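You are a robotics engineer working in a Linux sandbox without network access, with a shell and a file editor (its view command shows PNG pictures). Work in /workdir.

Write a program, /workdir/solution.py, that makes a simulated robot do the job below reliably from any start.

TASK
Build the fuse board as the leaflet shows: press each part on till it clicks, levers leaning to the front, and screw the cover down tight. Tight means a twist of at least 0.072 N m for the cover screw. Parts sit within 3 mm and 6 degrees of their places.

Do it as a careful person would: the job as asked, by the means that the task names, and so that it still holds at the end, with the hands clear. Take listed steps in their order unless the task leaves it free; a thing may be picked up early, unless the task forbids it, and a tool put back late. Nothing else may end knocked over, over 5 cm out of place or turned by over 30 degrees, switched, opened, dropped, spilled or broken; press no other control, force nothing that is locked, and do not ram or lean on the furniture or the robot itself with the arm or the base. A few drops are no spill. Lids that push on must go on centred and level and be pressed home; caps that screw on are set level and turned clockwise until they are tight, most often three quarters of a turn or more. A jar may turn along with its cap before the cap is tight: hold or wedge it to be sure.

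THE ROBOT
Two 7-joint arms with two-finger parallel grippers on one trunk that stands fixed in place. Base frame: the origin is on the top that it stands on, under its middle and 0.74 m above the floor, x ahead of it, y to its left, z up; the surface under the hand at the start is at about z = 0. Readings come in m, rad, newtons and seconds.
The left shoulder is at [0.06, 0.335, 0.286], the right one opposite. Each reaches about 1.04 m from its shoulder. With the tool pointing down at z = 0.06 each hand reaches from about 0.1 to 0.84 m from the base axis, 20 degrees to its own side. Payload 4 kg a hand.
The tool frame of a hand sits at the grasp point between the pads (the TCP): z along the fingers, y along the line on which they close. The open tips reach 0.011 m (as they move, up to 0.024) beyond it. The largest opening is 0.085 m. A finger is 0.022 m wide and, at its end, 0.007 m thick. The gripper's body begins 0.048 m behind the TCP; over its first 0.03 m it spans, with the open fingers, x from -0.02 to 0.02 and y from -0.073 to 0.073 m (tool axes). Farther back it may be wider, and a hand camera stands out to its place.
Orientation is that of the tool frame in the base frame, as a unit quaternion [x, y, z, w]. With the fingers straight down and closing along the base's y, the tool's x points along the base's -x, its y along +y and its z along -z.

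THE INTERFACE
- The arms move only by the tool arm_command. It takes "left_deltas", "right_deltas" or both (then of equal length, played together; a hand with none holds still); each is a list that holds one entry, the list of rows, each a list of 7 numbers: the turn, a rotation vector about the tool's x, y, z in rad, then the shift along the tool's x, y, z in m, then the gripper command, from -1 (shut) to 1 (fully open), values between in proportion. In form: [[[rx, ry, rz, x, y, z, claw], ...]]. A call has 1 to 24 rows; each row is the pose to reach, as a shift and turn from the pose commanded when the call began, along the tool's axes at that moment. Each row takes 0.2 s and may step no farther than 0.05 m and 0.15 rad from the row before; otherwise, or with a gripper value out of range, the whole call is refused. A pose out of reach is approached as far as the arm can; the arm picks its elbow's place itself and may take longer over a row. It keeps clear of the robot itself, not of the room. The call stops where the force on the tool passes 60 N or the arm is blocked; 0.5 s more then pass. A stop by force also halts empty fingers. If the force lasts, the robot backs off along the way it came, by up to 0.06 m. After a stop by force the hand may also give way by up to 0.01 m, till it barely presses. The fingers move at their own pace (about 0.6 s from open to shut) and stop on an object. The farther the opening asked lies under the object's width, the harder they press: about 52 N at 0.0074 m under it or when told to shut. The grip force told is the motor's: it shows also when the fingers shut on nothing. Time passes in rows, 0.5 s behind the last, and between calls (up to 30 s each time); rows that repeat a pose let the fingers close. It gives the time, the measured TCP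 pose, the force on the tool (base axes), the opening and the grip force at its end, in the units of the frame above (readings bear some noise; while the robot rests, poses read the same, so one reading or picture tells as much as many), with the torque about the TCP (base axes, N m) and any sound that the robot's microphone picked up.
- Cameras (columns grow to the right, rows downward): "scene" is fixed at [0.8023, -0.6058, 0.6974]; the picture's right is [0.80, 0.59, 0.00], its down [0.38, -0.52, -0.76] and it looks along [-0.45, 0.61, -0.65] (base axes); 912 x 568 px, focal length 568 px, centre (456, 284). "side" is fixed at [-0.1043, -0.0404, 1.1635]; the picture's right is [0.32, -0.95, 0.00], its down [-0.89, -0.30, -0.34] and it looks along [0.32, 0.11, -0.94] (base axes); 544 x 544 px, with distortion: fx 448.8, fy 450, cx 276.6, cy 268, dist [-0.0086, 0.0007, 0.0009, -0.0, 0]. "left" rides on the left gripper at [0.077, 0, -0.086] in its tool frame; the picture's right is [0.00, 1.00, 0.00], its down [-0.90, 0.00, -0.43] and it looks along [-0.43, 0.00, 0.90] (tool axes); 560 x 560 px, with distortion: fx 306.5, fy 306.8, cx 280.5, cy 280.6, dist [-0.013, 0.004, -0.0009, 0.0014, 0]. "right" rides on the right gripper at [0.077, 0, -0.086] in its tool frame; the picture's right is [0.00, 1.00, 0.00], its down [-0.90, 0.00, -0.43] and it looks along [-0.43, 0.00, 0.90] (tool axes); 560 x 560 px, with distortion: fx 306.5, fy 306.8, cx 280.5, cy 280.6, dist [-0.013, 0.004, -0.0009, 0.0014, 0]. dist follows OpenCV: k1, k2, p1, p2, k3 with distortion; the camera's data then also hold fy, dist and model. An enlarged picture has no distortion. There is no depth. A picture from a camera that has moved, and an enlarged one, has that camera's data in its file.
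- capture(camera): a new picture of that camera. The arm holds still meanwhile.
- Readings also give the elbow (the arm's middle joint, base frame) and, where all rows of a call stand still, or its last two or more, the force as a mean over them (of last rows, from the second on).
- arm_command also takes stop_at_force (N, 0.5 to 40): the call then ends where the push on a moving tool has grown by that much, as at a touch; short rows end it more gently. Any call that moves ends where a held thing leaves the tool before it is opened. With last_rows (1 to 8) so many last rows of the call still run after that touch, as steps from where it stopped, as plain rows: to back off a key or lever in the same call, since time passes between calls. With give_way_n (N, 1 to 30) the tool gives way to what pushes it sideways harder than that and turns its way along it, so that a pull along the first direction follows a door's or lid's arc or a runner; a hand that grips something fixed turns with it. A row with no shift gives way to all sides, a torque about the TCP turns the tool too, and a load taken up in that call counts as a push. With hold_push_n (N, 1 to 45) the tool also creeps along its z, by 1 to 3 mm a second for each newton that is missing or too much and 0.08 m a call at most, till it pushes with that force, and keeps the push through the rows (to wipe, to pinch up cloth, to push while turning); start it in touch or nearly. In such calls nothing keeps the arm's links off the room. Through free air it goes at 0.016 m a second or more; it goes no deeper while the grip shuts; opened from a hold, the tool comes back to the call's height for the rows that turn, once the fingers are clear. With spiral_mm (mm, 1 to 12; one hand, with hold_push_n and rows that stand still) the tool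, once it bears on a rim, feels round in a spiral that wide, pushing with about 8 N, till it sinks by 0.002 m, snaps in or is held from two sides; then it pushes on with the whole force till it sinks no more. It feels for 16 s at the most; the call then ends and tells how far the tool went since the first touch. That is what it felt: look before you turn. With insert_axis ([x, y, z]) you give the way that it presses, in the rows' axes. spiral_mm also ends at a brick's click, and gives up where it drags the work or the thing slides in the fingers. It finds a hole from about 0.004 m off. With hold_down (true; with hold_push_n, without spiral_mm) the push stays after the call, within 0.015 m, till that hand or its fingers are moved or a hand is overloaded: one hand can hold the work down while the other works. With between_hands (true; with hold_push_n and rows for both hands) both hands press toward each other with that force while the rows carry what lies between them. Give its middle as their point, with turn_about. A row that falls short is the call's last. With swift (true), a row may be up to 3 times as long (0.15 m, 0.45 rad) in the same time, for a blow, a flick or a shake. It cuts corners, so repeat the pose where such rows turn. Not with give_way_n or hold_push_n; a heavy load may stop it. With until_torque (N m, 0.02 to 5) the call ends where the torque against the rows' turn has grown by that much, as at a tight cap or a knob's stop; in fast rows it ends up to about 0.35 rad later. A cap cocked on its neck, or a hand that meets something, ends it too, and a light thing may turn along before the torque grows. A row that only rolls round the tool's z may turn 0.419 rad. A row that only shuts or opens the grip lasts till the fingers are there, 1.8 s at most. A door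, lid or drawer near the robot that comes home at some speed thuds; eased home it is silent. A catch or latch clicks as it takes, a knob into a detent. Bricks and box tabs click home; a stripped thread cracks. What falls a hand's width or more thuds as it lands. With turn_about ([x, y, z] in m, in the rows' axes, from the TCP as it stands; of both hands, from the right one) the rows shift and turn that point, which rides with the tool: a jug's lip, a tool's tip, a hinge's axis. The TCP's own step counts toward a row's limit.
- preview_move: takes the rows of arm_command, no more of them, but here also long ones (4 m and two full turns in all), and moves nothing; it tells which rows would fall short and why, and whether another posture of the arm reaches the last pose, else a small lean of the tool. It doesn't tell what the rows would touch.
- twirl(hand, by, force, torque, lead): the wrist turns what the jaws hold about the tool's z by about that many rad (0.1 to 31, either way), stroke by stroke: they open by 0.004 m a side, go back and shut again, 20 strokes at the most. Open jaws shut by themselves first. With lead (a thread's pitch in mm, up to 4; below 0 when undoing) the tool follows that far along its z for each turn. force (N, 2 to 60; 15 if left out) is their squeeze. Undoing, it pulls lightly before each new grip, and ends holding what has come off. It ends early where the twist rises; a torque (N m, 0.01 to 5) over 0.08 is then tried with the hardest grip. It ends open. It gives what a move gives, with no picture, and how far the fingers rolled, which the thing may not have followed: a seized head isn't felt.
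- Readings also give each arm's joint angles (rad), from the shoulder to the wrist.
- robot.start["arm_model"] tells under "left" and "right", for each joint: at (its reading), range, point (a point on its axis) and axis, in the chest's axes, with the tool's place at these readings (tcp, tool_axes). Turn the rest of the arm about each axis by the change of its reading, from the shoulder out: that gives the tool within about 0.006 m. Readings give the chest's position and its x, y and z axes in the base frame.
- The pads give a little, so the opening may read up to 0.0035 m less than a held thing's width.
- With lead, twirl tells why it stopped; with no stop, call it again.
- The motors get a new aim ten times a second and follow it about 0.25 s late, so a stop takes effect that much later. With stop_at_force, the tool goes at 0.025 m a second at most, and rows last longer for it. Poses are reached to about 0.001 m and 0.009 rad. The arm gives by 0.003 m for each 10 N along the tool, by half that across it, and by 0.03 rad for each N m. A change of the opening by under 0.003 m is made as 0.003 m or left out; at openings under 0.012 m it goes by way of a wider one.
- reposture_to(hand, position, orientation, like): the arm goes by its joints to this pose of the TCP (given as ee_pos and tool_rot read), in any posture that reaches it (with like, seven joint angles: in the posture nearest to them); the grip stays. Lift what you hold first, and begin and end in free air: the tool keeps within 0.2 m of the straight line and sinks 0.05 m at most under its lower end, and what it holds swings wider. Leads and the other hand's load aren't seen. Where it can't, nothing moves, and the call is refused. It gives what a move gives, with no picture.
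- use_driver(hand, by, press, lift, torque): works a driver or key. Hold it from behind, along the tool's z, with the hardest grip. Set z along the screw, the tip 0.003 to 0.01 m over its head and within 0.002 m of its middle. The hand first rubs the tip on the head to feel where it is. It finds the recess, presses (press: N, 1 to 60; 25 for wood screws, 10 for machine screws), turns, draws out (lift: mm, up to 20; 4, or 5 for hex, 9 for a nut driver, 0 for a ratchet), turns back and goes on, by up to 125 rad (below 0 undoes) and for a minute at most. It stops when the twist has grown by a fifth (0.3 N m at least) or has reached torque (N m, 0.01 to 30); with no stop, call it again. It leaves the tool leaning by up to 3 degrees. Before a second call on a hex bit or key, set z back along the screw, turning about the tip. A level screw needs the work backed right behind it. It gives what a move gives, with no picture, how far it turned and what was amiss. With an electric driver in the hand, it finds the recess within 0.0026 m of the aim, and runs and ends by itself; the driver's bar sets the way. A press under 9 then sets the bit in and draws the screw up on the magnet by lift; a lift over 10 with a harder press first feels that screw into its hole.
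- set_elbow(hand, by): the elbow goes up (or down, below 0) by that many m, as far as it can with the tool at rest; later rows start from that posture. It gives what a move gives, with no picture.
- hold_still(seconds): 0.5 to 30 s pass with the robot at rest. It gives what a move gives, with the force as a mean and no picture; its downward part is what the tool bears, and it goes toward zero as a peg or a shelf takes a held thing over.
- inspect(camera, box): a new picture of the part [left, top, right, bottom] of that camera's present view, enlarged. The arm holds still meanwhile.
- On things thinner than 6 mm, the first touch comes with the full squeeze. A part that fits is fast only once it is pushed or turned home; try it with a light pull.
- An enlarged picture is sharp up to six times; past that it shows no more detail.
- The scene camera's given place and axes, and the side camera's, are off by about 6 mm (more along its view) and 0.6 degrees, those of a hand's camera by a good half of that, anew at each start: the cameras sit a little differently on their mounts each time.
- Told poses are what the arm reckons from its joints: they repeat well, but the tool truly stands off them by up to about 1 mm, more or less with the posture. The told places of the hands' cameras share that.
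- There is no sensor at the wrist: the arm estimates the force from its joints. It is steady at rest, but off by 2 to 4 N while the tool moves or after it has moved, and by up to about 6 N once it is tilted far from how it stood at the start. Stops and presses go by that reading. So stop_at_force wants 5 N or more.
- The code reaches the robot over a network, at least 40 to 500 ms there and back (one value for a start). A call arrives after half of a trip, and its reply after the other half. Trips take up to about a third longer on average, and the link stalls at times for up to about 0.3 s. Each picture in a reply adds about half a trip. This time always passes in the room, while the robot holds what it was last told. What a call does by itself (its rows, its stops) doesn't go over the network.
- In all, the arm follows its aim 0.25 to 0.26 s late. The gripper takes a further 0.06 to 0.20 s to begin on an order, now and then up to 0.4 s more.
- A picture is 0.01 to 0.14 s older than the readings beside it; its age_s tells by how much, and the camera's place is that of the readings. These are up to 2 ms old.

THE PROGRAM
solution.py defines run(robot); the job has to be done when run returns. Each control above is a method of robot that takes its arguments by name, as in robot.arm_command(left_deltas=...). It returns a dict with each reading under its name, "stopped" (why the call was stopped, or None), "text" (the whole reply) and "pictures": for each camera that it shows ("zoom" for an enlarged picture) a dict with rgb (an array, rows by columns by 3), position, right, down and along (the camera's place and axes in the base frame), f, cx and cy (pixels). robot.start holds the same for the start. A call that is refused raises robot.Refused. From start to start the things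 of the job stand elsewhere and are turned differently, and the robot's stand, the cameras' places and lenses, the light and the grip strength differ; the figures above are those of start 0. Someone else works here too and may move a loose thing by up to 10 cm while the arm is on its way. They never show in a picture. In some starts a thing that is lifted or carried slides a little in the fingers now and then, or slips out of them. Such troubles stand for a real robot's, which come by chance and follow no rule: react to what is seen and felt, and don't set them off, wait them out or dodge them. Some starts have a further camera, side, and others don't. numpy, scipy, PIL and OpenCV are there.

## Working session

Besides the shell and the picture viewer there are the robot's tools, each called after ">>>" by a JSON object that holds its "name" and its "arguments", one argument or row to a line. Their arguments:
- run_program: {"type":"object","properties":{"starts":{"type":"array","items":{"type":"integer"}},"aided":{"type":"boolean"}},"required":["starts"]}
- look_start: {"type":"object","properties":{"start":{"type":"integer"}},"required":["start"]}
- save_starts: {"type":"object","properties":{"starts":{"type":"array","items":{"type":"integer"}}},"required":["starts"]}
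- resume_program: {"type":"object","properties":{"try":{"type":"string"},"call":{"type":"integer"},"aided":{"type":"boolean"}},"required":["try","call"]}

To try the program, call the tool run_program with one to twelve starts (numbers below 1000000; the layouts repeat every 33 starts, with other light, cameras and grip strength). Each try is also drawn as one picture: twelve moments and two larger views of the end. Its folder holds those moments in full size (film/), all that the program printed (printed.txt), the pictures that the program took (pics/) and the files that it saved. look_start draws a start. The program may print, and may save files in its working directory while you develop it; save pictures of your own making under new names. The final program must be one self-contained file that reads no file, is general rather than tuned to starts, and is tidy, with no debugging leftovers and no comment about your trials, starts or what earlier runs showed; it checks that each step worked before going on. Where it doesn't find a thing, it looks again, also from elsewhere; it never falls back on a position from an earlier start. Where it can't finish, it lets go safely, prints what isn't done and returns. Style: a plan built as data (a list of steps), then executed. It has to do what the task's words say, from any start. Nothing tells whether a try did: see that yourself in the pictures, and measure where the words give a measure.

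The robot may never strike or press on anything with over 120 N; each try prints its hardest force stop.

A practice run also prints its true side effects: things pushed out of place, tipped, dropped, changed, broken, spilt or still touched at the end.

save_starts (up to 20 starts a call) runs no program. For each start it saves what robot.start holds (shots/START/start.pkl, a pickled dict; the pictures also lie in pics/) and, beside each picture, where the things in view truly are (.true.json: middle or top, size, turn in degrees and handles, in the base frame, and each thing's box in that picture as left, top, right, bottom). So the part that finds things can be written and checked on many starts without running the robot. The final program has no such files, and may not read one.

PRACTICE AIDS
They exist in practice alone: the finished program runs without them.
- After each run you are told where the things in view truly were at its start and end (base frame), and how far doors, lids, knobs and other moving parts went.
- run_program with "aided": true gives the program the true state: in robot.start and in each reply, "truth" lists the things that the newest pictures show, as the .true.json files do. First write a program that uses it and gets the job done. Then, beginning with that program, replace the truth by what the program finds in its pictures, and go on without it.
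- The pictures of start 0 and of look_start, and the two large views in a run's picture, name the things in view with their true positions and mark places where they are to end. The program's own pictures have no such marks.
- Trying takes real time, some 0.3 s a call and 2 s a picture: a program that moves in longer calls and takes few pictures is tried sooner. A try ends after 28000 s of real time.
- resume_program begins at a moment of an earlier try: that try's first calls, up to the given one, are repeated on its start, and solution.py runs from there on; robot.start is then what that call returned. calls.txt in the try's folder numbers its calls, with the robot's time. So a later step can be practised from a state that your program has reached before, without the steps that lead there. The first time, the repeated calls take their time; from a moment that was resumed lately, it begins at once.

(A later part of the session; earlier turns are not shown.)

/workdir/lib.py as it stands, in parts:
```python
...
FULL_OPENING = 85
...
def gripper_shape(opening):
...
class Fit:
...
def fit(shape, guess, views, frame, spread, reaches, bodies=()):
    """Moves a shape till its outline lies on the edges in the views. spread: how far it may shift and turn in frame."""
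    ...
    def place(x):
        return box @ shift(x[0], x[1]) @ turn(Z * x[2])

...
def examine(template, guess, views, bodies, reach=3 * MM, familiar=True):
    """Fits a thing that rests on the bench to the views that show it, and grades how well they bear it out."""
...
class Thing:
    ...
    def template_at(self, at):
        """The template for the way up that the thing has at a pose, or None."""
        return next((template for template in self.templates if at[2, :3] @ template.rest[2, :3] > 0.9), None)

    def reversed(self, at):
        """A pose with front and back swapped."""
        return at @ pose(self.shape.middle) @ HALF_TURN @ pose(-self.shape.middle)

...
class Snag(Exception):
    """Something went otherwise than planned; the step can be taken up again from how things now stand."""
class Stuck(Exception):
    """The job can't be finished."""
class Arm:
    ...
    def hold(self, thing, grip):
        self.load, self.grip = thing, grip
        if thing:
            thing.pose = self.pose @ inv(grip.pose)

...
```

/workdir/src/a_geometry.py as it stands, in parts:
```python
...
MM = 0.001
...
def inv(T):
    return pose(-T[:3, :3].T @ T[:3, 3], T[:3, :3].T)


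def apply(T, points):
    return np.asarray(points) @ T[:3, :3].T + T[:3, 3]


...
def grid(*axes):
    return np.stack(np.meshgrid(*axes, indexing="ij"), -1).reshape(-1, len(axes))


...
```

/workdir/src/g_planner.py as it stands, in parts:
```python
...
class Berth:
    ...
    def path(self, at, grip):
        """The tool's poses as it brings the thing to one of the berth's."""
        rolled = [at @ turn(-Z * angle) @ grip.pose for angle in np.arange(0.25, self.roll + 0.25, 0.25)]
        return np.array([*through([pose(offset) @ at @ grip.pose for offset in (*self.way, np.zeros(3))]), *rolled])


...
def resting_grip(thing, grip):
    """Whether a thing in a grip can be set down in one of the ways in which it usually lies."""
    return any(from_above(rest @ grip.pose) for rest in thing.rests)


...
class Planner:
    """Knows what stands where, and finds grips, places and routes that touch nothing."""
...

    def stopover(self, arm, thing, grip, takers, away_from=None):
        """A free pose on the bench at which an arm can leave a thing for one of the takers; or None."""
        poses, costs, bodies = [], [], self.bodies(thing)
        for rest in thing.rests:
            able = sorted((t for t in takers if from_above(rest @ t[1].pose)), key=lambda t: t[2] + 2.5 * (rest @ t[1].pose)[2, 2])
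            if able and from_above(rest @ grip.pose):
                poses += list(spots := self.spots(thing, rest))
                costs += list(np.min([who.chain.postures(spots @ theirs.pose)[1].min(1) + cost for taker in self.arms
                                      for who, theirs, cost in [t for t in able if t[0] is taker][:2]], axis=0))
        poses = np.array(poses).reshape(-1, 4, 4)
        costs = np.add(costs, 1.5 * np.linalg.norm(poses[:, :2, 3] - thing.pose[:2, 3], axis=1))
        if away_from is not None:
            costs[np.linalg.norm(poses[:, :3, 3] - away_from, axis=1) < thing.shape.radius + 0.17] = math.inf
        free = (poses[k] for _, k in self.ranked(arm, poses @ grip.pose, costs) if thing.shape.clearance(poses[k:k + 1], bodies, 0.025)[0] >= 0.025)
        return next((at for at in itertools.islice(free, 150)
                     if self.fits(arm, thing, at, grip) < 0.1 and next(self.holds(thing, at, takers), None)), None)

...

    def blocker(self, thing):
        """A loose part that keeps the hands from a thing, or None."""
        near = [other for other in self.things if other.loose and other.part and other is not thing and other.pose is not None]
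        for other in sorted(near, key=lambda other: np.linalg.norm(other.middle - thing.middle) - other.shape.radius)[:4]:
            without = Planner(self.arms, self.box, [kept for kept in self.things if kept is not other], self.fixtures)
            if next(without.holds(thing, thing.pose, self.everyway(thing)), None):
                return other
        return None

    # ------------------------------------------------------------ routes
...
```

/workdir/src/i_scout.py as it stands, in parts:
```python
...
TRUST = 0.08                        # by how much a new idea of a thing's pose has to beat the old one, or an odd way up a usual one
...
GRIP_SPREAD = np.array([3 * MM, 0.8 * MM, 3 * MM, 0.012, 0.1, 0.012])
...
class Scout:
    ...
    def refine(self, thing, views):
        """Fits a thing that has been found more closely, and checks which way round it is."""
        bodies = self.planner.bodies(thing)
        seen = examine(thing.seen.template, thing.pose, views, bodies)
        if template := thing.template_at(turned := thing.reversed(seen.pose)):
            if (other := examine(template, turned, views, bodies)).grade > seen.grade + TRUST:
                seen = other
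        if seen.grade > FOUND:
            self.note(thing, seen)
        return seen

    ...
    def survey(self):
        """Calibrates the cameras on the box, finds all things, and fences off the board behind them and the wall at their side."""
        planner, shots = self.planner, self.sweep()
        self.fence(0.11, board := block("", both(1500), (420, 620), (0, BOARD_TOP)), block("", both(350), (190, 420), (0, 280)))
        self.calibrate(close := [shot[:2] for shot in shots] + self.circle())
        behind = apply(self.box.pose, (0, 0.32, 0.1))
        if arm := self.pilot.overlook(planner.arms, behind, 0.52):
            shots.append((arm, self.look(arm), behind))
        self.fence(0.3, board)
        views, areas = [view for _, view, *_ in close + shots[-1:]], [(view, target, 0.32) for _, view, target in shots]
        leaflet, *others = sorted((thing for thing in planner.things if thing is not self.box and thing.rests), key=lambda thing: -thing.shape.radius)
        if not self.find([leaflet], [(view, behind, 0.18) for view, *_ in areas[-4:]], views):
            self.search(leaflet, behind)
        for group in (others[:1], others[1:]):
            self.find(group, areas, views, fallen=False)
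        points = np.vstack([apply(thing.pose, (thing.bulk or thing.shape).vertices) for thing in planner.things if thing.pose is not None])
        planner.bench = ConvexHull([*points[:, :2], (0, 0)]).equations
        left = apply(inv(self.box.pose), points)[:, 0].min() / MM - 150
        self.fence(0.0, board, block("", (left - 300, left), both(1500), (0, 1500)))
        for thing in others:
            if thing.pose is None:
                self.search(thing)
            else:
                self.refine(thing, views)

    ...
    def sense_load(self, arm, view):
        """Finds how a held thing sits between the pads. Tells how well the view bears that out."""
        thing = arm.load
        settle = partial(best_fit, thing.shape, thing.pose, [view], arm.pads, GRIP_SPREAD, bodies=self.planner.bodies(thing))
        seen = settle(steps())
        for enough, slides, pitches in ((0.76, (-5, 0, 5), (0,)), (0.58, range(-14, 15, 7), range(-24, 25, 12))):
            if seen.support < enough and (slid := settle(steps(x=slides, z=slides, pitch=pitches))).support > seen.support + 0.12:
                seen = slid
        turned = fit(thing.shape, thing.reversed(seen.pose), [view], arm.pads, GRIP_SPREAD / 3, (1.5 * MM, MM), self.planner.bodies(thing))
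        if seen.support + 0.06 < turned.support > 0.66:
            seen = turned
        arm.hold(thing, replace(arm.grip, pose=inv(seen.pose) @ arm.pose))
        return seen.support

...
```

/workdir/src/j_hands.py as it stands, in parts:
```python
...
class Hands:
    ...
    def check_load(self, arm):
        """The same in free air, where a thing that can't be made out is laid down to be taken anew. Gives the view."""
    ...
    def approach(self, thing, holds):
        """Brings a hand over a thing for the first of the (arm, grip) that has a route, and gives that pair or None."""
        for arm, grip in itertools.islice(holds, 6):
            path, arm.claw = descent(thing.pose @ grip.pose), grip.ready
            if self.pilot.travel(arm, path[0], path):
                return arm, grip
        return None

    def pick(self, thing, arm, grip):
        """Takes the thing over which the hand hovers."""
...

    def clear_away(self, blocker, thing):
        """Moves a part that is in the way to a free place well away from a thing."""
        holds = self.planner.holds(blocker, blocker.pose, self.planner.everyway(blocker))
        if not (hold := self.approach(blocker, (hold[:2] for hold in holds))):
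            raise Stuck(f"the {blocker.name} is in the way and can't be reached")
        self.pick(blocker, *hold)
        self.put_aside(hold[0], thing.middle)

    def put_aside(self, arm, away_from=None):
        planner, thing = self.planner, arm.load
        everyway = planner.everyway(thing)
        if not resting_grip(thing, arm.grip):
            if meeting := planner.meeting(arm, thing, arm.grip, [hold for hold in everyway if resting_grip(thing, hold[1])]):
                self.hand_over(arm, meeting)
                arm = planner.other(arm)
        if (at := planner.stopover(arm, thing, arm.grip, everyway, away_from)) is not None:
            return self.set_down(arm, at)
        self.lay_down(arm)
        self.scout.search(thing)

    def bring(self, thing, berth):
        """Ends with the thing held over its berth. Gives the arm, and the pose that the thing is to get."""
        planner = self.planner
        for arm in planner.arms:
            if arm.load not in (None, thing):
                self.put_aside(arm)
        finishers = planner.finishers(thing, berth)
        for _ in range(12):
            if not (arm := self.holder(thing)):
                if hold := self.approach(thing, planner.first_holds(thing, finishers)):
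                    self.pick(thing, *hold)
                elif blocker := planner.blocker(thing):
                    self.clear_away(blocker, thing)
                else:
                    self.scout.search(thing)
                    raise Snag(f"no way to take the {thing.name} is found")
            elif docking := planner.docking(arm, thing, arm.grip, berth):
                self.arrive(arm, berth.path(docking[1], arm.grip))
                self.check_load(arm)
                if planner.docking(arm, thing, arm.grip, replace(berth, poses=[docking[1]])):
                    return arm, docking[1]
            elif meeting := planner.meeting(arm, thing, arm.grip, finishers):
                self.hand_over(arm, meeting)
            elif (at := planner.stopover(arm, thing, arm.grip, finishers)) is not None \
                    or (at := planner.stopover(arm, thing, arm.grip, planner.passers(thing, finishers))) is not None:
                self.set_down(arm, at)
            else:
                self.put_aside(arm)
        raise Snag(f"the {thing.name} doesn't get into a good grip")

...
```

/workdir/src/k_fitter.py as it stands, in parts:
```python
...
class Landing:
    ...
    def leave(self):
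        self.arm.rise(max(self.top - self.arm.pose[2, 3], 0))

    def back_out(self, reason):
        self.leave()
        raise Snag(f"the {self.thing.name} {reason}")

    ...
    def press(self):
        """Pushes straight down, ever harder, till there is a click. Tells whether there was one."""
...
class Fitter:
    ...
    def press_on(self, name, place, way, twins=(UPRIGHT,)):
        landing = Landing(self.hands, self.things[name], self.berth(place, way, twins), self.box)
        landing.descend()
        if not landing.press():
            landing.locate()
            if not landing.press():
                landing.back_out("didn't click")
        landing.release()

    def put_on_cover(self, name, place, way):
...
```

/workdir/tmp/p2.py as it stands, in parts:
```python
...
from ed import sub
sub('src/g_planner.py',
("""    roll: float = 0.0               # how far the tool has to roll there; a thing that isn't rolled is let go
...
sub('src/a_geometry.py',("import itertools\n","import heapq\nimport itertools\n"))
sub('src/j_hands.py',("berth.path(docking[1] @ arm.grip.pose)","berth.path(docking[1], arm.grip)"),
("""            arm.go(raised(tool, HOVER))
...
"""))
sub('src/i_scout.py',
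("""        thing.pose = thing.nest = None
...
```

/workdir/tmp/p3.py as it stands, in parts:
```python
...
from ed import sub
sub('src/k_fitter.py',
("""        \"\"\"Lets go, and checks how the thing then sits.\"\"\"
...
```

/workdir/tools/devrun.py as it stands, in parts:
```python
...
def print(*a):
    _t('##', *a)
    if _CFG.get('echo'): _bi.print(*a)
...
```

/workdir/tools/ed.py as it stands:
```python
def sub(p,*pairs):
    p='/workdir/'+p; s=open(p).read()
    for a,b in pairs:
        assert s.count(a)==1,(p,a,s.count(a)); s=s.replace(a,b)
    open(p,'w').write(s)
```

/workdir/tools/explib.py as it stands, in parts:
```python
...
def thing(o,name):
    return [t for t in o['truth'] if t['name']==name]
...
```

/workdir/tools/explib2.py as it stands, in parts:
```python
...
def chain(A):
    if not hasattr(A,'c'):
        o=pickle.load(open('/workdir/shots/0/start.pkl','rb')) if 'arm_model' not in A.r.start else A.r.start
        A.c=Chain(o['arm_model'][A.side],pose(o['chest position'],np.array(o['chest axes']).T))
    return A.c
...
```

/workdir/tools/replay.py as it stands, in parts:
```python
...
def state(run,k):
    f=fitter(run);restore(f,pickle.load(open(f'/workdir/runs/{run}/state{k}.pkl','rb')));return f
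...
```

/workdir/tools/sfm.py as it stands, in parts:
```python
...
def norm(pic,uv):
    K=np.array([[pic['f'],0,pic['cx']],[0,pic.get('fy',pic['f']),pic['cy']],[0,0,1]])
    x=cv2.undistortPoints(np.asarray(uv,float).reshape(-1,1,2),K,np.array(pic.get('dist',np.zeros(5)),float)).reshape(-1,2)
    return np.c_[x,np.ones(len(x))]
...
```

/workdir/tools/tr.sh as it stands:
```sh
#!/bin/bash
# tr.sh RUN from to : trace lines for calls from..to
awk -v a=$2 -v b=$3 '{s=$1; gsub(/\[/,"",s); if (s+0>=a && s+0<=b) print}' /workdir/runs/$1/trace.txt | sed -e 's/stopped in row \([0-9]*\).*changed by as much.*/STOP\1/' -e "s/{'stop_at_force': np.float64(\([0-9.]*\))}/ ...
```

```bash
cd /workdir && cat tools/devrun.py tools/build.py tools/replay.py; ls shots/27 shots/27/pics
```

```text
# ================================================================ development harness
import pickle as _pk, time as _tm, os as _os, sys as _sys, traceback as _tb, builtins as _bi, resource as _rs
_CFG = eval(open('/workdir/tmp/cfg.txt').read())
_LOG = open('trace.txt', 'w'); _ST = dict(calls=0, t=0.0, pic=None, truth={}, fitter=None); _VIEWS = []
np.set_printoptions(precision=1, suppress=True, linewidth=200)
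def _t(*a): _bi.print(f"[{_ST['calls']} {_ST['t']:.0f}s]", *a, file=_LOG, flush=True)
def print(*a):
    _t('##', *a)
    if _CFG.get('echo'): _bi.print(*a)
class _Spy:
    def __init__(s, r): s.r, s.Refused, s.start = r, r.Refused, r.start
    def __getattr__(s, n):
        def f(**k):
            _ST['calls'] += 1
            o = getattr(s.r, n)(**k); _ST['t'] = o.get('time_s', _ST['t'])
            for t in o.get('truth') or []: _ST['truth'][t['name']] = t
            side = k.get('hand') or k.get('camera') or ('left' if 'left_deltas' in k else 'right')
            if side not in ('left', 'right'): return o
            _ST.setdefault('tz', []).append(o.get(side + '_wrist_torque', [0] * 3)[2])
            rows = k.get(side + '_deltas', [[]])[0]
            extra = [l for l in o['text'].split('\n') if not l.startswith(('left_', 'right_', 'chest', 'time_s', 'left j', 'right j'))]
            if n not in ('capture', 'inspect'):
                _t(' ', side[0], n.replace('arm_command', 'mv'), len(rows), {a: b for a, b in k.items() if a not in ('left_deltas', 'right_deltas', 'hand', 'position', 'orientation', 'like')} or '',
                   np.array(o[side + '_ee_pos']) * 1000, 'F', np.array(o[side + '_ft_force']), 'op %.1f' % (o[side + '_opening'] * 1000), 'g', o[side + '_gripper_force'], *(['Tz %.2f' % o[side + '_wrist_torque'][2]] if 'hold_push_n' in k else []),
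                   *(['q', np.array(o[side + '_joint angles'])] if len(rows) > 6 and not k.get('stop_at_force') or not rows else []), *extra)
            return o
        return f
def _wrap(cls, name, after):
    old = getattr(cls, name)
    def new(self, *a, **k):
        t = _tm.process_time(); r = old(self, *a, **k); after(self, r, _tm.process_time() - t, *a, **k); return r
    setattr(cls, name, new)
def _state(f):
    return dict(things={t.name: (t.pose, t.loose, t.seen and (t.seen.grade, next(i for i, x in enumerate(t.templates) if x is t.seen.template), t.seen.shown), t.nest is not None, t.home) for t in f.planner.things},
                arms=[(a.mount.copy(), a.load and a.load.name, a.grip and vars(a.grip), a.claw, a.pose, a.q, a.opening) for a in f.arms], bench=f.planner.bench,
                fix=[(s.vertices, T) for s, T in f.planner.fixtures[2:]], calls=_ST['calls'], extra={k: v for k, v in vars(f).items() if isinstance(v, (dict, set)) and k != 'things'})
def _restore(f, S):
    for t in f.planner.things:
        t.pose, t.loose, s, nest, t.home = S['things'][t.name]; t.nest = t.nest if nest else None
        t.seen = s and Sighting(s[0], t.pose, t.templates[s[1]], s[2])
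    for a, (m, load, grip, claw, *_) in zip(f.arms, S['arms']):
        a.mount[:] = m; a.claw = claw; a.load = load and f.things[load]; a.grip = grip and Grip(**grip)
    f.planner.bench = S['bench']; f.planner.fixtures += [(Shape([('', v)]), T) for v, T in S['fix']]; _ST['calls'] = S['calls']; vars(f).update(S.get('extra', {}))
def _looked(self, v, dt, arm, *a, **k):
    _t('  look', arm.side, len(_VIEWS)); _VIEWS.append(0)
    pic = dict(v.picture, rgb=cv2.imencode('.png', v.picture['rgb'])[1])
    _pk.dump(dict(pic=pic, side=arm.side, state=_state(_ST['fitter']), truth=dict(_ST['truth'])), open('views/%03d.pkl' % (len(_VIEWS) - 1), 'wb'))
def _found(self, r, dt, things, *a, **k): _t('  find %.1fs' % dt, *[f"{t.name}:{t.seen.grade:.2f}@{t.middle * 1000}" if t in r else t.name + ':NONE' for t in things])
def _sensed(self, r, dt, arm, *a, **k):
    near = min(arm.load.grips, key=lambda g: np.dot(gap(g.pose, arm.grip.pose), (1, .03))); D = inv(near.pose @ shift(z=.02)) @ arm.grip.pose @ shift(z=.02)
    _t('  in hand %.1fs' % dt, arm.load.name, 'support %.2f' % r, D[:3, 3] * 1000, rotvec(D) / DEG)
_wrap(Scout, 'look', _looked); _wrap(Scout, 'find', _found); _wrap(Scout, 'sense_load', _sensed)
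_wrap(Scout, 'anchor', lambda s, r, dt, v, t: _ST.setdefault('anch', []).append('None' if r is None else str((apply(r, t.middle) - t.middle) @ t.pose[:3, :3] * 1000)))
_oldinit = Landing.__init__
def _init(self, *a, **k): _ST['L'] = self; _oldinit(self, *a, **k); _t('  helper', self.helper and (self.helper.side, (self.helper.pose[:3, 2] @ self.target[:3, :3]).round(1)))
Landing.__init__ = _init
def _gauged(s, r, dt, holder, views, anchor):
    thing = holder.load
    T = _ST['L'].target if 'L' in _ST else thing.pose; B = s.box.pose[:3, :3]; tr = _ST['truth'].get(_TN.get(thing.name, thing.name))
    _t('  gauge' if holder else '## seat', '%.2f' % r.support, (r.pose - T)[:3, 3] @ B * 1000, rotvec(r.pose @ inv(T)) @ B / DEG, 'anch', *_ST.pop('anch', []),
       *(['true', (tr['centre'] - apply(T, thing.shape.middle)) @ B * 1000] if tr else []))
_TN = {'green bar': 'green terminal bar', 'blue bar': 'blue terminal bar', 'isolator': 'main isolator', 'blank': 'blank module', 'cover': 'fuse board cover', 'screwdriver': 'green screwdriver'}
_wrap(Scout, 'gauge', _gauged)
def _seated(s, r, dt):
    B = s.scout.box.pose[:3, :3]; tr = _ST['truth'].get('fuse board cover')
    _t('## seat', (s.thing.pose - s.target)[:3, 3] @ B * 1000, rotvec(s.thing.pose @ inv(s.target)) @ B / DEG, *(['true', (tr['centre'] - apply(s.target, s.thing.shape.middle)) @ B * 1000] if tr else []))
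_wrap(Landing, 'check_seat', _seated)
_wrap(Landing, 'touch', lambda s, r, dt, *a: _t('## touched' if s.thing.name == 'cover' else '  touched', '%.1f' % (s.height * 1000)))
_wrap(Scout, 'sight', lambda s, r, dt, t, v, sp, *a: sp[2] == 0 and _t('  sight', t.name, '%.2f' % r.support))
_wrap(Scout, 'centre', lambda s, r, dt, *a: _t('  centre', r[0][:3, 3] * 1000, '%.2f' % r[1]))
_wrap(Winder, 'stroke', lambda s, r, dt, *a: _t('  stroke %.0f' % (r[0] / DEG), r[1], 'seats', len(s.seats), 'tip', (s.tip - s.head) * 1000, 'head', round((s.head[2] - s.top) * 1000, 1), 'recess', (s.recess() - s.head)[:2] * 1000))
_wrap(Winder, 'push', lambda s, r, dt, n: n > 2 and _t('  landed', (s.tip - s.head) * 1000))
_wrap(Winder, 'wind', lambda s, r, dt, *a: _t('## wound', len(s.twists), 'max %.2f' % (max(_ST['tz'][-4:]) - np.median(s.twists))))
_wrap(Scout, 'calibrate', lambda s, r, dt, *a: _t('  cal', s.box.pose[:2, 3] * 1000, *[a.mount * 1000 for a in s.planner.arms]))
_wrap(Planner, 'route', lambda s, r, dt, *a: (r is None or dt > 1.5) and _t('  route %.1fs' % dt, 'NONE' if r is None else len(r)))
_wrap(Hands, 'approach', lambda s, r, dt, *a: _t('  approach %.1fs' % dt, r and (r[0].side, r[1].width, round(r[1].cost, 2), round(math.degrees(math.acos(min(1, -r[0].pose[2, 2])))))))
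_carry = carry_out
def run(robot):
    _os.makedirs('views', exist_ok=True); t0 = _tm.time(); spy = _Spy(robot); first = 0; start = int(_os.getcwd().split('start')[-1])
    if 'resume' in _CFG:
        d, first = _CFG['resume']; spy.start = {**_pk.load(open(f'/workdir/runs/{d}/start.pkl', 'rb')), **{k: v for k, v in robot.start.items() if k != 'pictures'}}
    _pk.dump(_pk.load(open(f'/workdir/runs/{d}/start.pkl', 'rb')) if first else dict(robot.start), open('start.pkl', 'wb'))
    f = _ST['fitter'] = Fitter(spy, make_things()); plan = make_plan(); snags = 0
    if first:
        o = _pk.load(open('start.pkl', 'rb'))
        for a in f.arms: a.camera = Arm(type('R', (), dict(start=o)), a.side).camera
        _restore(f, _pk.load(open(f'/workdir/runs/{d}/state{first}.pkl', 'rb')))
    try:
        if 'exp' in _CFG: return experiment(f, robot)
        for i, (label, action, arguments) in enumerate(plan):
            if i < first: continue
            _pk.dump(_state(f), open(f'state{i}.pkl', 'wb'))
            if i not in _CFG.get('steps', range(99)): continue
            if i >= _CFG.get('until', 99): break
            print('STEP', i, label); _carry(f, action, arguments)
        _t('## END')
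    except Stuck as e:
        _t('## STUCK', e); _bi.print('STUCK', e)
        if hasattr(f, 'give_up'): f.give_up()
    except Exception: _t('## CRASH', _tb.format_exc()); _bi.print('CRASH')
    _t('## cpu %.0f wall %.0f mem %d' % (_tm.process_time(), _tm.time() - t0, _rs.getrusage(0).ru_maxrss // 1024))
import glob,sys
src=''.join(open(f).read() for f in sorted(glob.glob('/workdir/src/*.py')))
open('/workdir/lib.py','w').write(src)
if len(sys.argv)>1: open('/workdir/solution.py','w').write(src+''.join(open(f).read() for f in sys.argv[1:] if f!='final'))
from dev import *
TN={'green bar':'green terminal bar','blue bar':'blue terminal bar','isolator':'main isolator','blank':'blank module','cover':'fuse board cover','screwdriver':'green screwdriver'}
_F={}
def restore(f,S):
    for t in f.planner.things:
        t.pose,t.loose,s,*m=S['things'].get(t.name,(None,t.loose,None))
        if m: t.nest=(f.things['screw holder'],shift(-.022 if 'left' in t.name else .022,0,.006)) if m[0] else None
        t.seen=s and Sighting(s[0],t.pose,t.templates[s[1]],s[2])
    for a,(m,load,grip,claw,P,q,op) in zip(f.arms,S['arms']):
        a.mount[:]=m;a.claw=claw;a.load=load and f.things[load];a.grip=grip and Grip(**grip);a.pose=P;a.q=q;a.opening=op
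    f.planner.bench=S['bench'];f.planner.fixtures[2:]=[(Shape([('',v)]),T) for v,T in S['fix']]
def fitter(run):
    if run not in _F:
        st=pickle.load(open(f'/workdir/runs/{run}/start.pkl','rb'))
        _F[run]=Fitter(type('R',(),dict(start=st)),make_things())
    return _F[run]
def state(run,k):
    f=fitter(run);restore(f,pickle.load(open(f'/workdir/runs/{run}/state{k}.pkl','rb')));return f
def at(run,n):
    f=fitter(run);D=pickle.load(open(f'/workdir/runs/{run}/views/{n:03d}.pkl','rb'));restore(f,D['state'])
    arm=f.arms[D['side']=='right'];pic=dict(D['pic'],rgb=cv2.imdecode(D['pic']['rgb'],1))
    robot=[b for a in f.arms for b in a.bodies()]+[(s,np.eye(4)) for s in mast_shapes()]
    return f,arm,View(pic,arm.pose@arm.camera,arm.mount,robot),D['truth']
def nviews(run): return len(glob.glob(f'/workdir/runs/{run}/views/*.pkl'))
def tru(T,name): 
    t=T.get(TN.get(name,name));return t and np.array(t['centre'])
def runs(p): return sorted((d.split('/')[-1] for d in glob.glob(f'/workdir/runs/{p}*')),key=lambda d:(d.split('_')[0],int(d.split('start')[1])))
shots/27:
pics
start.pkl

shots/27/pics:
000_left.json
000_left.png
000_left.true.json
000_right.json
000_right.png
000_right.true.json
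000_scene.json
000_scene.png
000_scene.true.json
000_side.json
000_side.png
000_side.true.json
```

```bash
cd /workdir && W=170 tools/tr.sh 048_start27 142 260 | grep -v "look \|mv [0-9]* " | head -50; echo ....; W=170 tools/tr.sh 048_start27 1700 1810 | grep -v "look \|mv [0-9]* " | head -50
```

```text
[142 310s] ## STEP 3 press on the isolator
[142 310s] approach 0.2s None
[145 318s] approach 0.2s ('right', 45, 0.0, 0)
[146 318s] find 0.3s blank:0.82@[355.6 -94.7 36. ]
[151 326s] in hand 0.0s blank support 0.84 [-0.1 -0. 0.2] [0.1 -0.1 -0.2]
[157 338s] find 0.3s blank:0.34@[356.4 -94.9 36. ]
[159 341s] find 0.6s blank:0.55@[355.9 -94.4 36. ]
[159 341s] approach 0.2s None
[162 349s] approach 0.1s ('right', 45, 0.0, 0)
[163 349s] find 0.3s blank:0.83@[356.1 -94.5 36. ]
[168 358s] in hand 0.0s blank support 0.87 [-0. -0.1 -0.5] [-0.1 -0.2 -0. ]
[174 369s] find 0.3s blank:0.36@[356.8 -94.9 36. ]
[176 372s] find 0.6s blank:0.60@[356.7 -94.9 36. ]
[176 372s] approach 0.2s None
[179 381s] approach 0.1s ('right', 45, 0.0, 0)
[180 381s] find 0.3s blank:0.81@[356.7 -94.9 36. ]
[185 389s] in hand 0.0s blank support 0.86 [0.5 -0.2 0.4] [-0.3 0.3 -0.4]
[191 401s] find 0.3s blank:0.33@[356.1 -95.6 36. ]
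[193 404s] find 0.6s blank:0.58@[355.8 -95.4 36. ]
[193 404s] approach 0.2s None
[196 413s] approach 0.5s ('right', 45, 0.0, 0)
[197 413s] find 0.3s blank:0.84@[356.1 -95.6 36. ]
[202 421s] in hand 0.0s blank support 0.86 [0.1 -0.1 -0.4] [0.1 0.3 -0.3]
[208 433s] find 0.3s blank:0.40@[356.3 -95.6 36. ]
[210 436s] find 0.6s blank:0.63@[356.3 -95.6 36. ]
[210 436s] approach 0.2s None
[213 447s] approach 0.6s ('right', 45, 0.0, 0)
[214 447s] find 0.3s blank:0.83@[356.5 -95.6 36. ]
[219 455s] in hand 0.0s blank support 0.89 [0.8 -0.2 -1.2] [-0.4 -0.1 -0.2]
[225 467s] find 0.3s blank:0.37@[357. -95.2 36. ]
[227 470s] find 0.6s blank:0.59@[356.7 -95.2 36. ]
[227 470s] approach 0.2s None
[230 479s] approach 0.5s ('right', 45, 0.0, 0)
[231 479s] find 0.3s blank:0.83@[357.3 -95.6 36. ]
[236 488s] in hand 0.0s blank support 0.91 [1.5 -0.3 -0. ] [-0.3 0.3 -0.3]
[242 500s] find 0.3s blank:0.38@[358.6 -95.2 36. ]
[244 503s] find 0.6s blank:0.59@[358.4 -95. 36. ]
[244 503s] approach 0.2s None
[247 513s] approach 0.5s ('right', 45, 0.0, 0)
[248 513s] find 0.3s blank:0.83@[358.7 -95.3 36. ]
[253 521s] in hand 0.0s blank support 0.88 [-0.1 -0.1 -0.4] [-0.5 -0.1 0.1]
[259 533s] find 0.3s blank:0.40@[359.5 -96.1 36. ]
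....
[1701 3346s] approach 0.1s ('right', 45, 0.0, 0)
[1702 3346s] find 0.2s blank:NONE
[1707 3356s] find 0.3s blank:0.72@[359.6 -80.4 36. ]
[1710 3361s] find 0.5s blank:0.77@[359.8 -80.6 36. ]
[1710 3361s] ## the blank is not as it was
[1712 3364s] approach 0.2s None
[1714 3369s] approach 0.1s ('left', 45, 0.0, 0)
[1715 3369s] find 0.3s blank:0.77@[359.3 -80.1 36. ]
[1720 3377s] in hand 0.0s blank support 0.91 [0.2 -0.4 -0.1] [-0.4 -0. -0.3]
[1724 3388s] in hand 0.2s blank support 0.90 [-0.1 -0.3 -6. ] [-0.5 0.2 -0.1]
[1730 3398s] find 0.4s blank:0.75@[568.9 509.8 36. ]
[1734 3408s] approach 0.5s ('right', 50, 2.5, 0)
[1735 3408s] find 0.6s isolator:0.80@[394.2 -13.1 17.8]
[1740 3417s] in hand 0.0s isolator support 0.77 [-0.3 0. -0.2] [0.1 -0.7 -0.1]
[1742 3420s] in hand 0.0s isolator support 0.82 [-0.4 0. -0.2] [0.2 -0.6 -0.2]
[1748 3429s] find 0.5s isolator:0.81@[395.8 -50.4 17.8]
[1750 3434s] approach 0.3s ('right', 45, 1.44, 30)
[1751 3434s] find 0.5s isolator:0.90@[395.9 -50.7 17.8]
[1756 3442s] in hand 0.0s isolator support 0.87 [-0.8 0.2 0.3] [0. -0.3 -0.3]
[1759 3447s] in hand 0.0s isolator support 0.80 [-0.7 0.2 0.3] [-0.1 0. -0.3]
[1765 3457s] find 0.3s isolator:0.65@[394.6 -50.1 41. ]
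[1768 3465s] approach 0.3s ('right', 45, 0.0, 0)
[1769 3465s] find 0.5s isolator:0.79@[394.1 -49.8 41. ]
[1774 3473s] in hand 0.0s isolator support 0.81 [-0.6 0.2 0.1] [0.1 -0.6 0.1]
[1776 3477s] in hand 0.1s isolator support 0.82 [-0.7 0.1 0.1] [0.3 -0.6 0.3]
[1776 3477s] route 2.1s NONE
[1776 3477s] route 2.0s NONE
[1776 3477s] route 2.3s NONE
[1776 3477s] route 2.3s NONE
[1778 3492s] helper ('left', array([0.4, -0.6, -0.6]))
[1779 3492s] in hand 0.1s isolator support 0.83 [-0.7 0.1 0.2] [0.3 -0.6 0.3]
[1780 3492s] gauge 0.77 [-5.4 -0.4 92.5] [-0. 0.1 0.3] anch [0.3 0. -0. ] [-0.4 0.1 0.7] true [-4.9 -0.4 92. ]
[1788 3503s] in hand 0.1s isolator support 0.85 [-0.7 0.1 0.1] [0.4 -0.6 0.2]
[1789 3503s] gauge 0.86 [0.2 0.6 10.3] [0.6 0.1 -0.1] anch [0.3 0.3 0. ] [-0.4 0.2 0.4] true [0.1 0.6 10. ]
[1792 3505s] in hand 0.1s isolator support 0.85 [-0.7 0.1 0.1] [0.3 -0.6 0.2]
[1793 3505s] gauge 0.86 [-0.2 0.5 11.3] [0.1 0.1 -0.1] anch [0.2 0.7 0.1] [-0.4 0.2 0.4] true [0.1 0.6 11. ]
[1794 3508s] touched 6.0
[1807 3520s] ## STEP 4 press on the surge module
[1810 3528s] approach 0.2s ('right', 45, 0.3, 0)
```

View /workdir/shots/27/pics/000_scene.png

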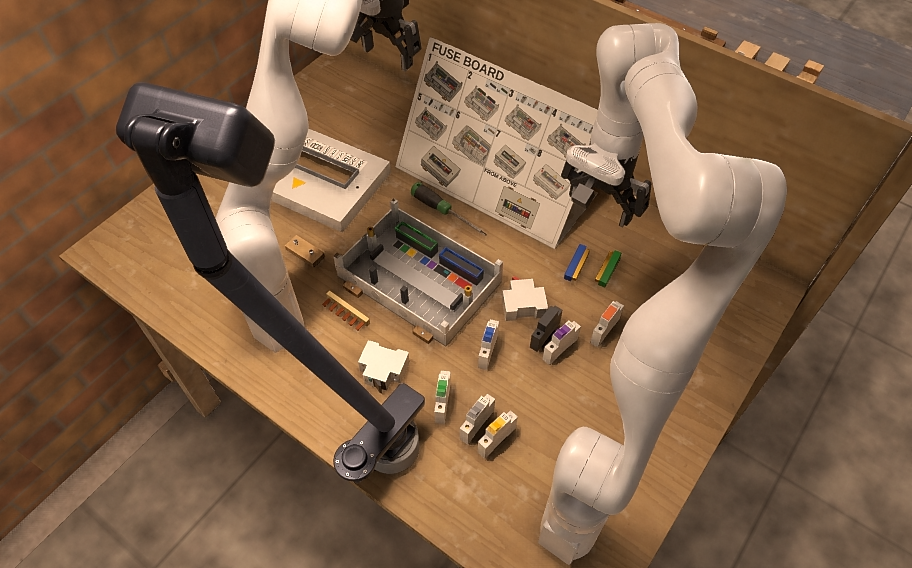

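```bash
cd /workdir && python - <<'E'
import cv2,numpy as np
ims=[cv2.resize(cv2.imread(f'shots/{s}/pics/000_scene.png'),(608,379)) for s in (16,22,3,10,13,30)]
cv2.imwrite('tmp/o.png',np.vstack([np.hstack(ims[:2]),np.hstack(ims[2:4]),np.hstack(ims[4:])]))
E
```

```text
(no output)
```

View /workdir/tmp/o.png

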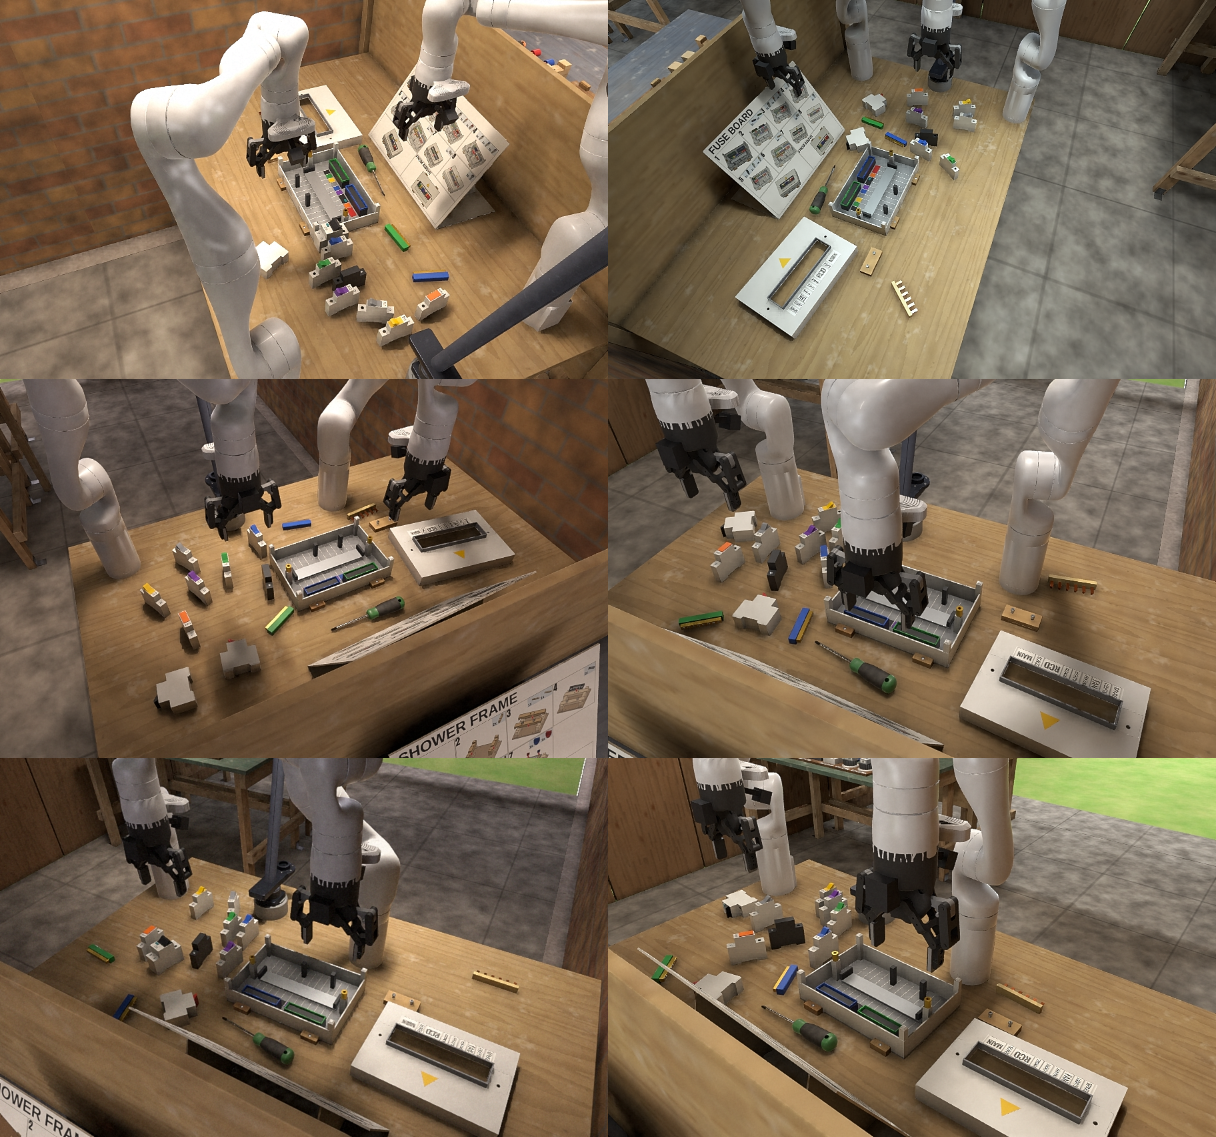

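```bash
cd /workdir && cat tools/ed.py && python - <<'E'
import sys; sys.path.insert(0,'tools')
from ed import sub
sub('src/i_scout.py',
("""        if template := thing.template_at(turned := thing.reversed(seen.pose)):
            if (other := examine(template, turned, views, bodies)).grade > seen.grade + TRUST:
                seen = other
""","""        if template := thing.template_at(turned := thing.reversed(seen.pose)):
            strict = partial(examine, views=views, bodies=bodies, familiar=False)
            if strict(template, turned).grade > strict(seen.template, seen.pose).grade + TRUST:
                seen = examine(template, turned, views, bodies)
"""),
("""        turned = fit(thing.shape, thing.reversed(seen.pose), [view], arm.pads, GRIP_SPREAD / 3, (1.5 * MM, MM), self.planner.bodies(thing))
        if seen.support + 0.06 < turned.support > 0.66:
""","""        kept, turned = (fit(thing.shape, at, [view], arm.pads, GRIP_SPREAD / 3, (1.5 * MM, MM), self.planner.bodies(thing))
                        for at in (seen.pose, thing.reversed(seen.pose)))
        if max(seen.support, kept.support) + 0.06 < turned.support > 0.66:
"""),
("""        planner.bench = ConvexHull([*points[:, :2], (0, 0)]).equations
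        left = apply(inv(self.box.pose), points)[:, 0].min() / MM - 150
""","""        points = apply(inv(self.box.pose), np.vstack([points, np.zeros(3), *(0.75 * arm.chain.shoulder for arm in planner.arms)]))
        planner.bench = ConvexHull(apply(self.box.pose, grid(*zip(points.min(0), points.max(0))))[:, :2]).equations
        left = points[:, 0].min() / MM - 150
"""))
sub('src/g_planner.py',
('''    def stopover(self, arm, thing, grip, takers, away_from=None):
        """A free pose on the bench at which an arm can leave a thing for one of the takers; or None."""
        poses, costs, bodies = [], [], self.bodies(thing)
''','''    def stopover(self, arm, thing, grip, takers, reserved=()):
        """A free pose on the bench, outside reserved room, at which an arm can leave a thing for one of the takers; or None."""
        poses, costs, bodies = [], [], [*self.bodies(thing), *reserved]
'''),
("""        if away_from is not None:
            costs[np.linalg.norm(poses[:, :3, 3] - away_from, axis=1) < thing.shape.radius + 0.17] = math.inf
""",""),
('''    def blocker(self, thing):
        """A loose part that keeps the hands from a thing, or None."""
        near = [other for other in self.things if other.loose and other.part and other is not thing and other.pose is not None]
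        for other in sorted(near, key=lambda other: np.linalg.norm(other.middle - thing.middle) - other.shape.radius)[:4]:
            without = Planner(self.arms, self.box, [kept for kept in self.things if kept is not other], self.fixtures)
            if next(without.holds(thing, thing.pose, self.everyway(thing)), None):
                return other
        return None
''','''    def blockers(self, thing):
        """Loose parts that keep the hands from a thing, alone or with a second one; each with the room that a hand needs there."""
        parts = [other for other in self.things if other.loose and other.part and other is not thing and other.pose is not None]
        near = sorted(parts, key=lambda other: np.linalg.norm(other.middle - thing.middle) - other.shape.radius)[:4]
        for gone in (*itertools.combinations(near, 1), *itertools.permutations(near, 2)):
            without = Planner(self.arms, self.box, [kept for kept in self.things if kept not in gone], self.fixtures)
            for _, grip, _ in itertools.islice(without.holds(thing, thing.pose, self.everyway(thing)), 1):
                yield gone[0], [(gripper_shape(FULL_OPENING), thing.pose @ grip.pose)]
'''))
sub('src/j_hands.py',
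('''    def clear_away(self, blocker, thing):
        """Moves a part that is in the way to a free place well away from a thing."""
        holds = self.planner.holds(blocker, blocker.pose, self.planner.everyway(blocker))
        if not (hold := self.approach(blocker, (hold[:2] for hold in holds))):
            raise Stuck(f"the {blocker.name} is in the way and can't be reached")
        self.pick(blocker, *hold)
        self.put_aside(hold[0], thing.middle)

    def put_aside(self, arm, away_from=None):
''','''    def make_way(self, thing):
        """Moves a part that keeps the hands from a thing to a free place. Tells whether there was one that could be moved."""
        planner = self.planner
        for blocker, reserved in planner.blockers(thing):
            everyway = planner.everyway(blocker)
            holds = ((arm, grip) for arm, grip, _ in itertools.islice(planner.holds(blocker, blocker.pose, everyway), 10)
                     if not resting_grip(blocker, grip) or planner.stopover(arm, blocker, grip, everyway, reserved) is not None)
            if hold := self.approach(blocker, holds):
                self.pick(blocker, *hold)
                self.put_aside(hold[0], reserved)
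                return True
        return False

    def put_aside(self, arm, reserved=()):
'''),
("planner.stopover(arm, thing, arm.grip, everyway, away_from)","planner.stopover(arm, thing, arm.grip, everyway, reserved)"),
("""                elif blocker := planner.blocker(thing):
                    self.clear_away(blocker, thing)
                else:
""","""                elif not self.make_way(thing):
"""))
sub('src/k_fitter.py',
("""            if not landing.press():
                landing.back_out("didn't click")
""","""            if not landing.press():
                landing.leave()
                self.hands.check_load(landing.arm)
                self.hands.put_aside(landing.arm)
                raise Snag(f"the {name} didn't click")
"""))
E
grep -n "def grid" -A6 src/a_geometry.py; grep -n "left = \|fence(0.0" src/i_scout.py; python tools/build.py tools/devrun.py; cat tools/dev.py | head -30; cat tmp/cfg.txt
```

```text
def sub(p,*pairs):
    p='/workdir/'+p; s=open(p).read()
    for a,b in pairs:
        assert s.count(a)==1,(p,a,s.count(a)); s=s.replace(a,b)
    open(p,'w').write(s)
83:def grid(*axes):
84-    return np.stack(np.meshgrid(*axes, indexing="ij"), -1).reshape(-1, len(axes))
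85-
86-
87-# ---------------------------------------------------------------- shapes made of convex solids
88-
89-def block(colour, xs, ys, zs):
136:        left = points[:, 0].min() / MM - 150
137:        self.fence(0.0, board, block("", (left - 300, left), both(1500), (0, 1500)))
import sys,os,pickle,json,glob,time
sys.path[:0]=['/workdir','/workdir/tools']
os.environ['OMP_NUM_THREADS']=os.environ['OPENBLAS_NUM_THREADS']='1'
os.system('python /workdir/tools/build.py')
from lib import *
from mont import mont
np.set_printoptions(precision=2,suppress=True,linewidth=180)
RUNS={int(d.split('start')[1]):d for d in glob.glob('/workdir/runs/01[78]_start*')}
def load(s):
    L=pickle.load(open(RUNS[s]+'/log.pkl','rb'));return L[0]['start'],{l['tag']:l for l in L[1:]}
def truth(s):
    th={}
    ts=[t for f in glob.glob(f'/workdir/shots/{s}/pics/*.true.json') for t in json.load(open(f))['things']]
    if s in RUNS: ts+=[t for l in load(s)[1].values() for t in l['truth']]
    for t in ts:
        n=t['name']
        if n=='leaflet' and t['centre'][0]>0.8: continue
        if n=='cover screw': th.setdefault(n,{})[tuple(t['centre'])]=t
        else: th[n]=t
    return th
def draw(v,bodies,scale=1,crop=None,bodies2=()):
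    im=cv2.resize(v.picture['rgb'][:,:,::-1].copy(),None,fx=scale,fy=scale,interpolation=cv2.INTER_CUBIC)
    for bs,col in ((bodies,(255,0,255)),(bodies2,(255,255,0))):
      for S,T in bs:
        P=S.outline(apply(inv(T),v.pose[:3,3]),max(0.0005,v.grain(apply(T,S.middle))*3/scale))[0]
        if not len(P): continue
        for u,w in (v.project(apply(T,P))+0.5)*scale-0.5:
            if abs(u)<5000 and abs(w)<5000: cv2.circle(im,(int(u*16),int(w*16)),8,col,-1,cv2.LINE_AA,4)
    if crop is not None:
        P,h=crop;u,w=((v.project(np.asarray(P))+0.5)*scale).astype(int);im=cv2.copyMakeBorder(im,h,h,h,h,0)
dict()
```

```bash
cd /workdir && cat > tmp/d22.py <<'E'
import sys; sys.path.insert(0,'/workdir/tools')
from replay import *
f=state('048_start27',3); P=f.planner
points = np.vstack([apply(thing.pose, (thing.bulk or thing.shape).vertices) for thing in P.things if thing.pose is not None])
points = apply(inv(f.box.pose), np.vstack([points, np.zeros(3), *(0.75 * arm.chain.shoulder for arm in P.arms)]))
print(points.min(0),points.max(0))
P.bench = ConvexHull(apply(f.box.pose, grid(*zip(points.min(0), points.max(0))))[:, :2]).equations
t=f.things['isolator']; t0=time.time()
print(t.middle, list(itertools.islice(P.holds(t,t.pose,P.everyway(t)),1)))
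for b,res in itertools.islice(P.blockers(t),3):
    print(b.name,b.middle,time.time()-t0)
    for arm,grip,c in itertools.islice(P.holds(b,b.pose,P.everyway(b)),3):
        at_=P.stopover(arm,b,grip,P.everyway(b),res); print('  ',arm.side,c,at_ is not None and at_[:3,3],time.time()-t0)
        if at_ is not None:
            old=b.pose; b.pose=at_; print('    then',[(h[0].side,h[2]) for h in itertools.islice(P.holds(t,t.pose,P.everyway(t)),2)]); b.pose=old
E
python tmp/d22.py; cat tmp/d20.py | head -30
```

```text
[-0.52 -0.32 -0.  ] [0.43 0.42 0.27]
[ 0.4  -0.02  0.02] []
blank [ 0.36 -0.1   0.04] 0.3714728355407715
   right 0.10695112773392451 [ 0.47 -0.12  0.  ] 0.5161919593811035
    then [('right', np.float64(2.504347676321733)), ('right', np.float64(2.5043476763223618))]
   right 0.10695112773395254 [ 0.47 -0.12  0.  ] 0.7816288471221924
    then [('right', np.float64(2.504347676321733)), ('right', np.float64(2.5043476763223618))]
   left 0.10813285230814236 [ 0.47 -0.12  0.  ] 1.039734125137329
    then [('right', np.float64(2.504347676321733)), ('right', np.float64(2.5043476763223618))]
blank [ 0.36 -0.1   0.04] 1.9193625450134277
   right 0.10695112773392451 [ 0.47 -0.12  0.  ] 2.062425374984741
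    then [('right', np.float64(2.504347676321733)), ('right', np.float64(2.5043476763223618))]
   right 0.10695112773395254 [ 0.47 -0.12  0.  ] 2.3112473487854004
    then [('right', np.float64(2.504347676321733)), ('right', np.float64(2.5043476763223618))]
   left 0.10813285230814236 [ 0.47 -0.12  0.  ] 2.5676534175872803
    then [('right', np.float64(2.504347676321733)), ('right', np.float64(2.5043476763223618))]
blank [ 0.36 -0.1   0.04] 2.858900547027588
   right 0.10695112773392451 [ 0.47 -0.12  0.  ] 3.0020124912261963
    then [('right', np.float64(2.504347676321733)), ('right', np.float64(2.5043476763223618))]
   right 0.10695112773395254 [ 0.47 -0.12  0.  ] 3.253833055496216
    then [('right', np.float64(2.504347676321733)), ('right', np.float64(2.5043476763223618))]
   left 0.10813285230814236 [ 0.47 -0.12  0.  ] 3.5067245960235596
    then [('right', np.float64(2.504347676321733)), ('right', np.float64(2.5043476763223618))]
import sys; sys.path.insert(0,'/workdir/tools')
from replay import *
import replay,re
out=[]
for run in sys.argv[2:]:
    L=open(f'/workdir/runs/{run}/trace.txt').read().split('\n')
    for i,l in enumerate(L[:3000]):
        if ' in hand ' in l and ' look ' in L[i-1]:
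            n=int(L[i-1].split()[-1]); f,a,v,T=at(run,n); t=a.load; t.pose=a.pose@inv(a.grip.pose)
            bodies=f.planner.bodies(t)
            if t.name=='screwdriver' or run=='048_start26' and t.name=='blank' and n>135: continue
            s=best_fit(t.shape,t.pose,[v],a.pads,GRIP_SPREAD,steps(),bodies)
            a1=fit(t.shape,s.pose,[v],a.pads,GRIP_SPREAD/3,(1.5*MM,MM),bodies)
            a2=fit(t.shape,t.reversed(s.pose),[v],a.pads,GRIP_SPREAD/3,(1.5*MM,MM),bodies)
            out.append((run,n,t.name,s.support,a1.support,a2.support))
    replay._F.clear()
pickle.dump(out,open(sys.argv[1],'wb'))
```

```bash
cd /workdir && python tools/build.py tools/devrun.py
```

```text
(no output)
```

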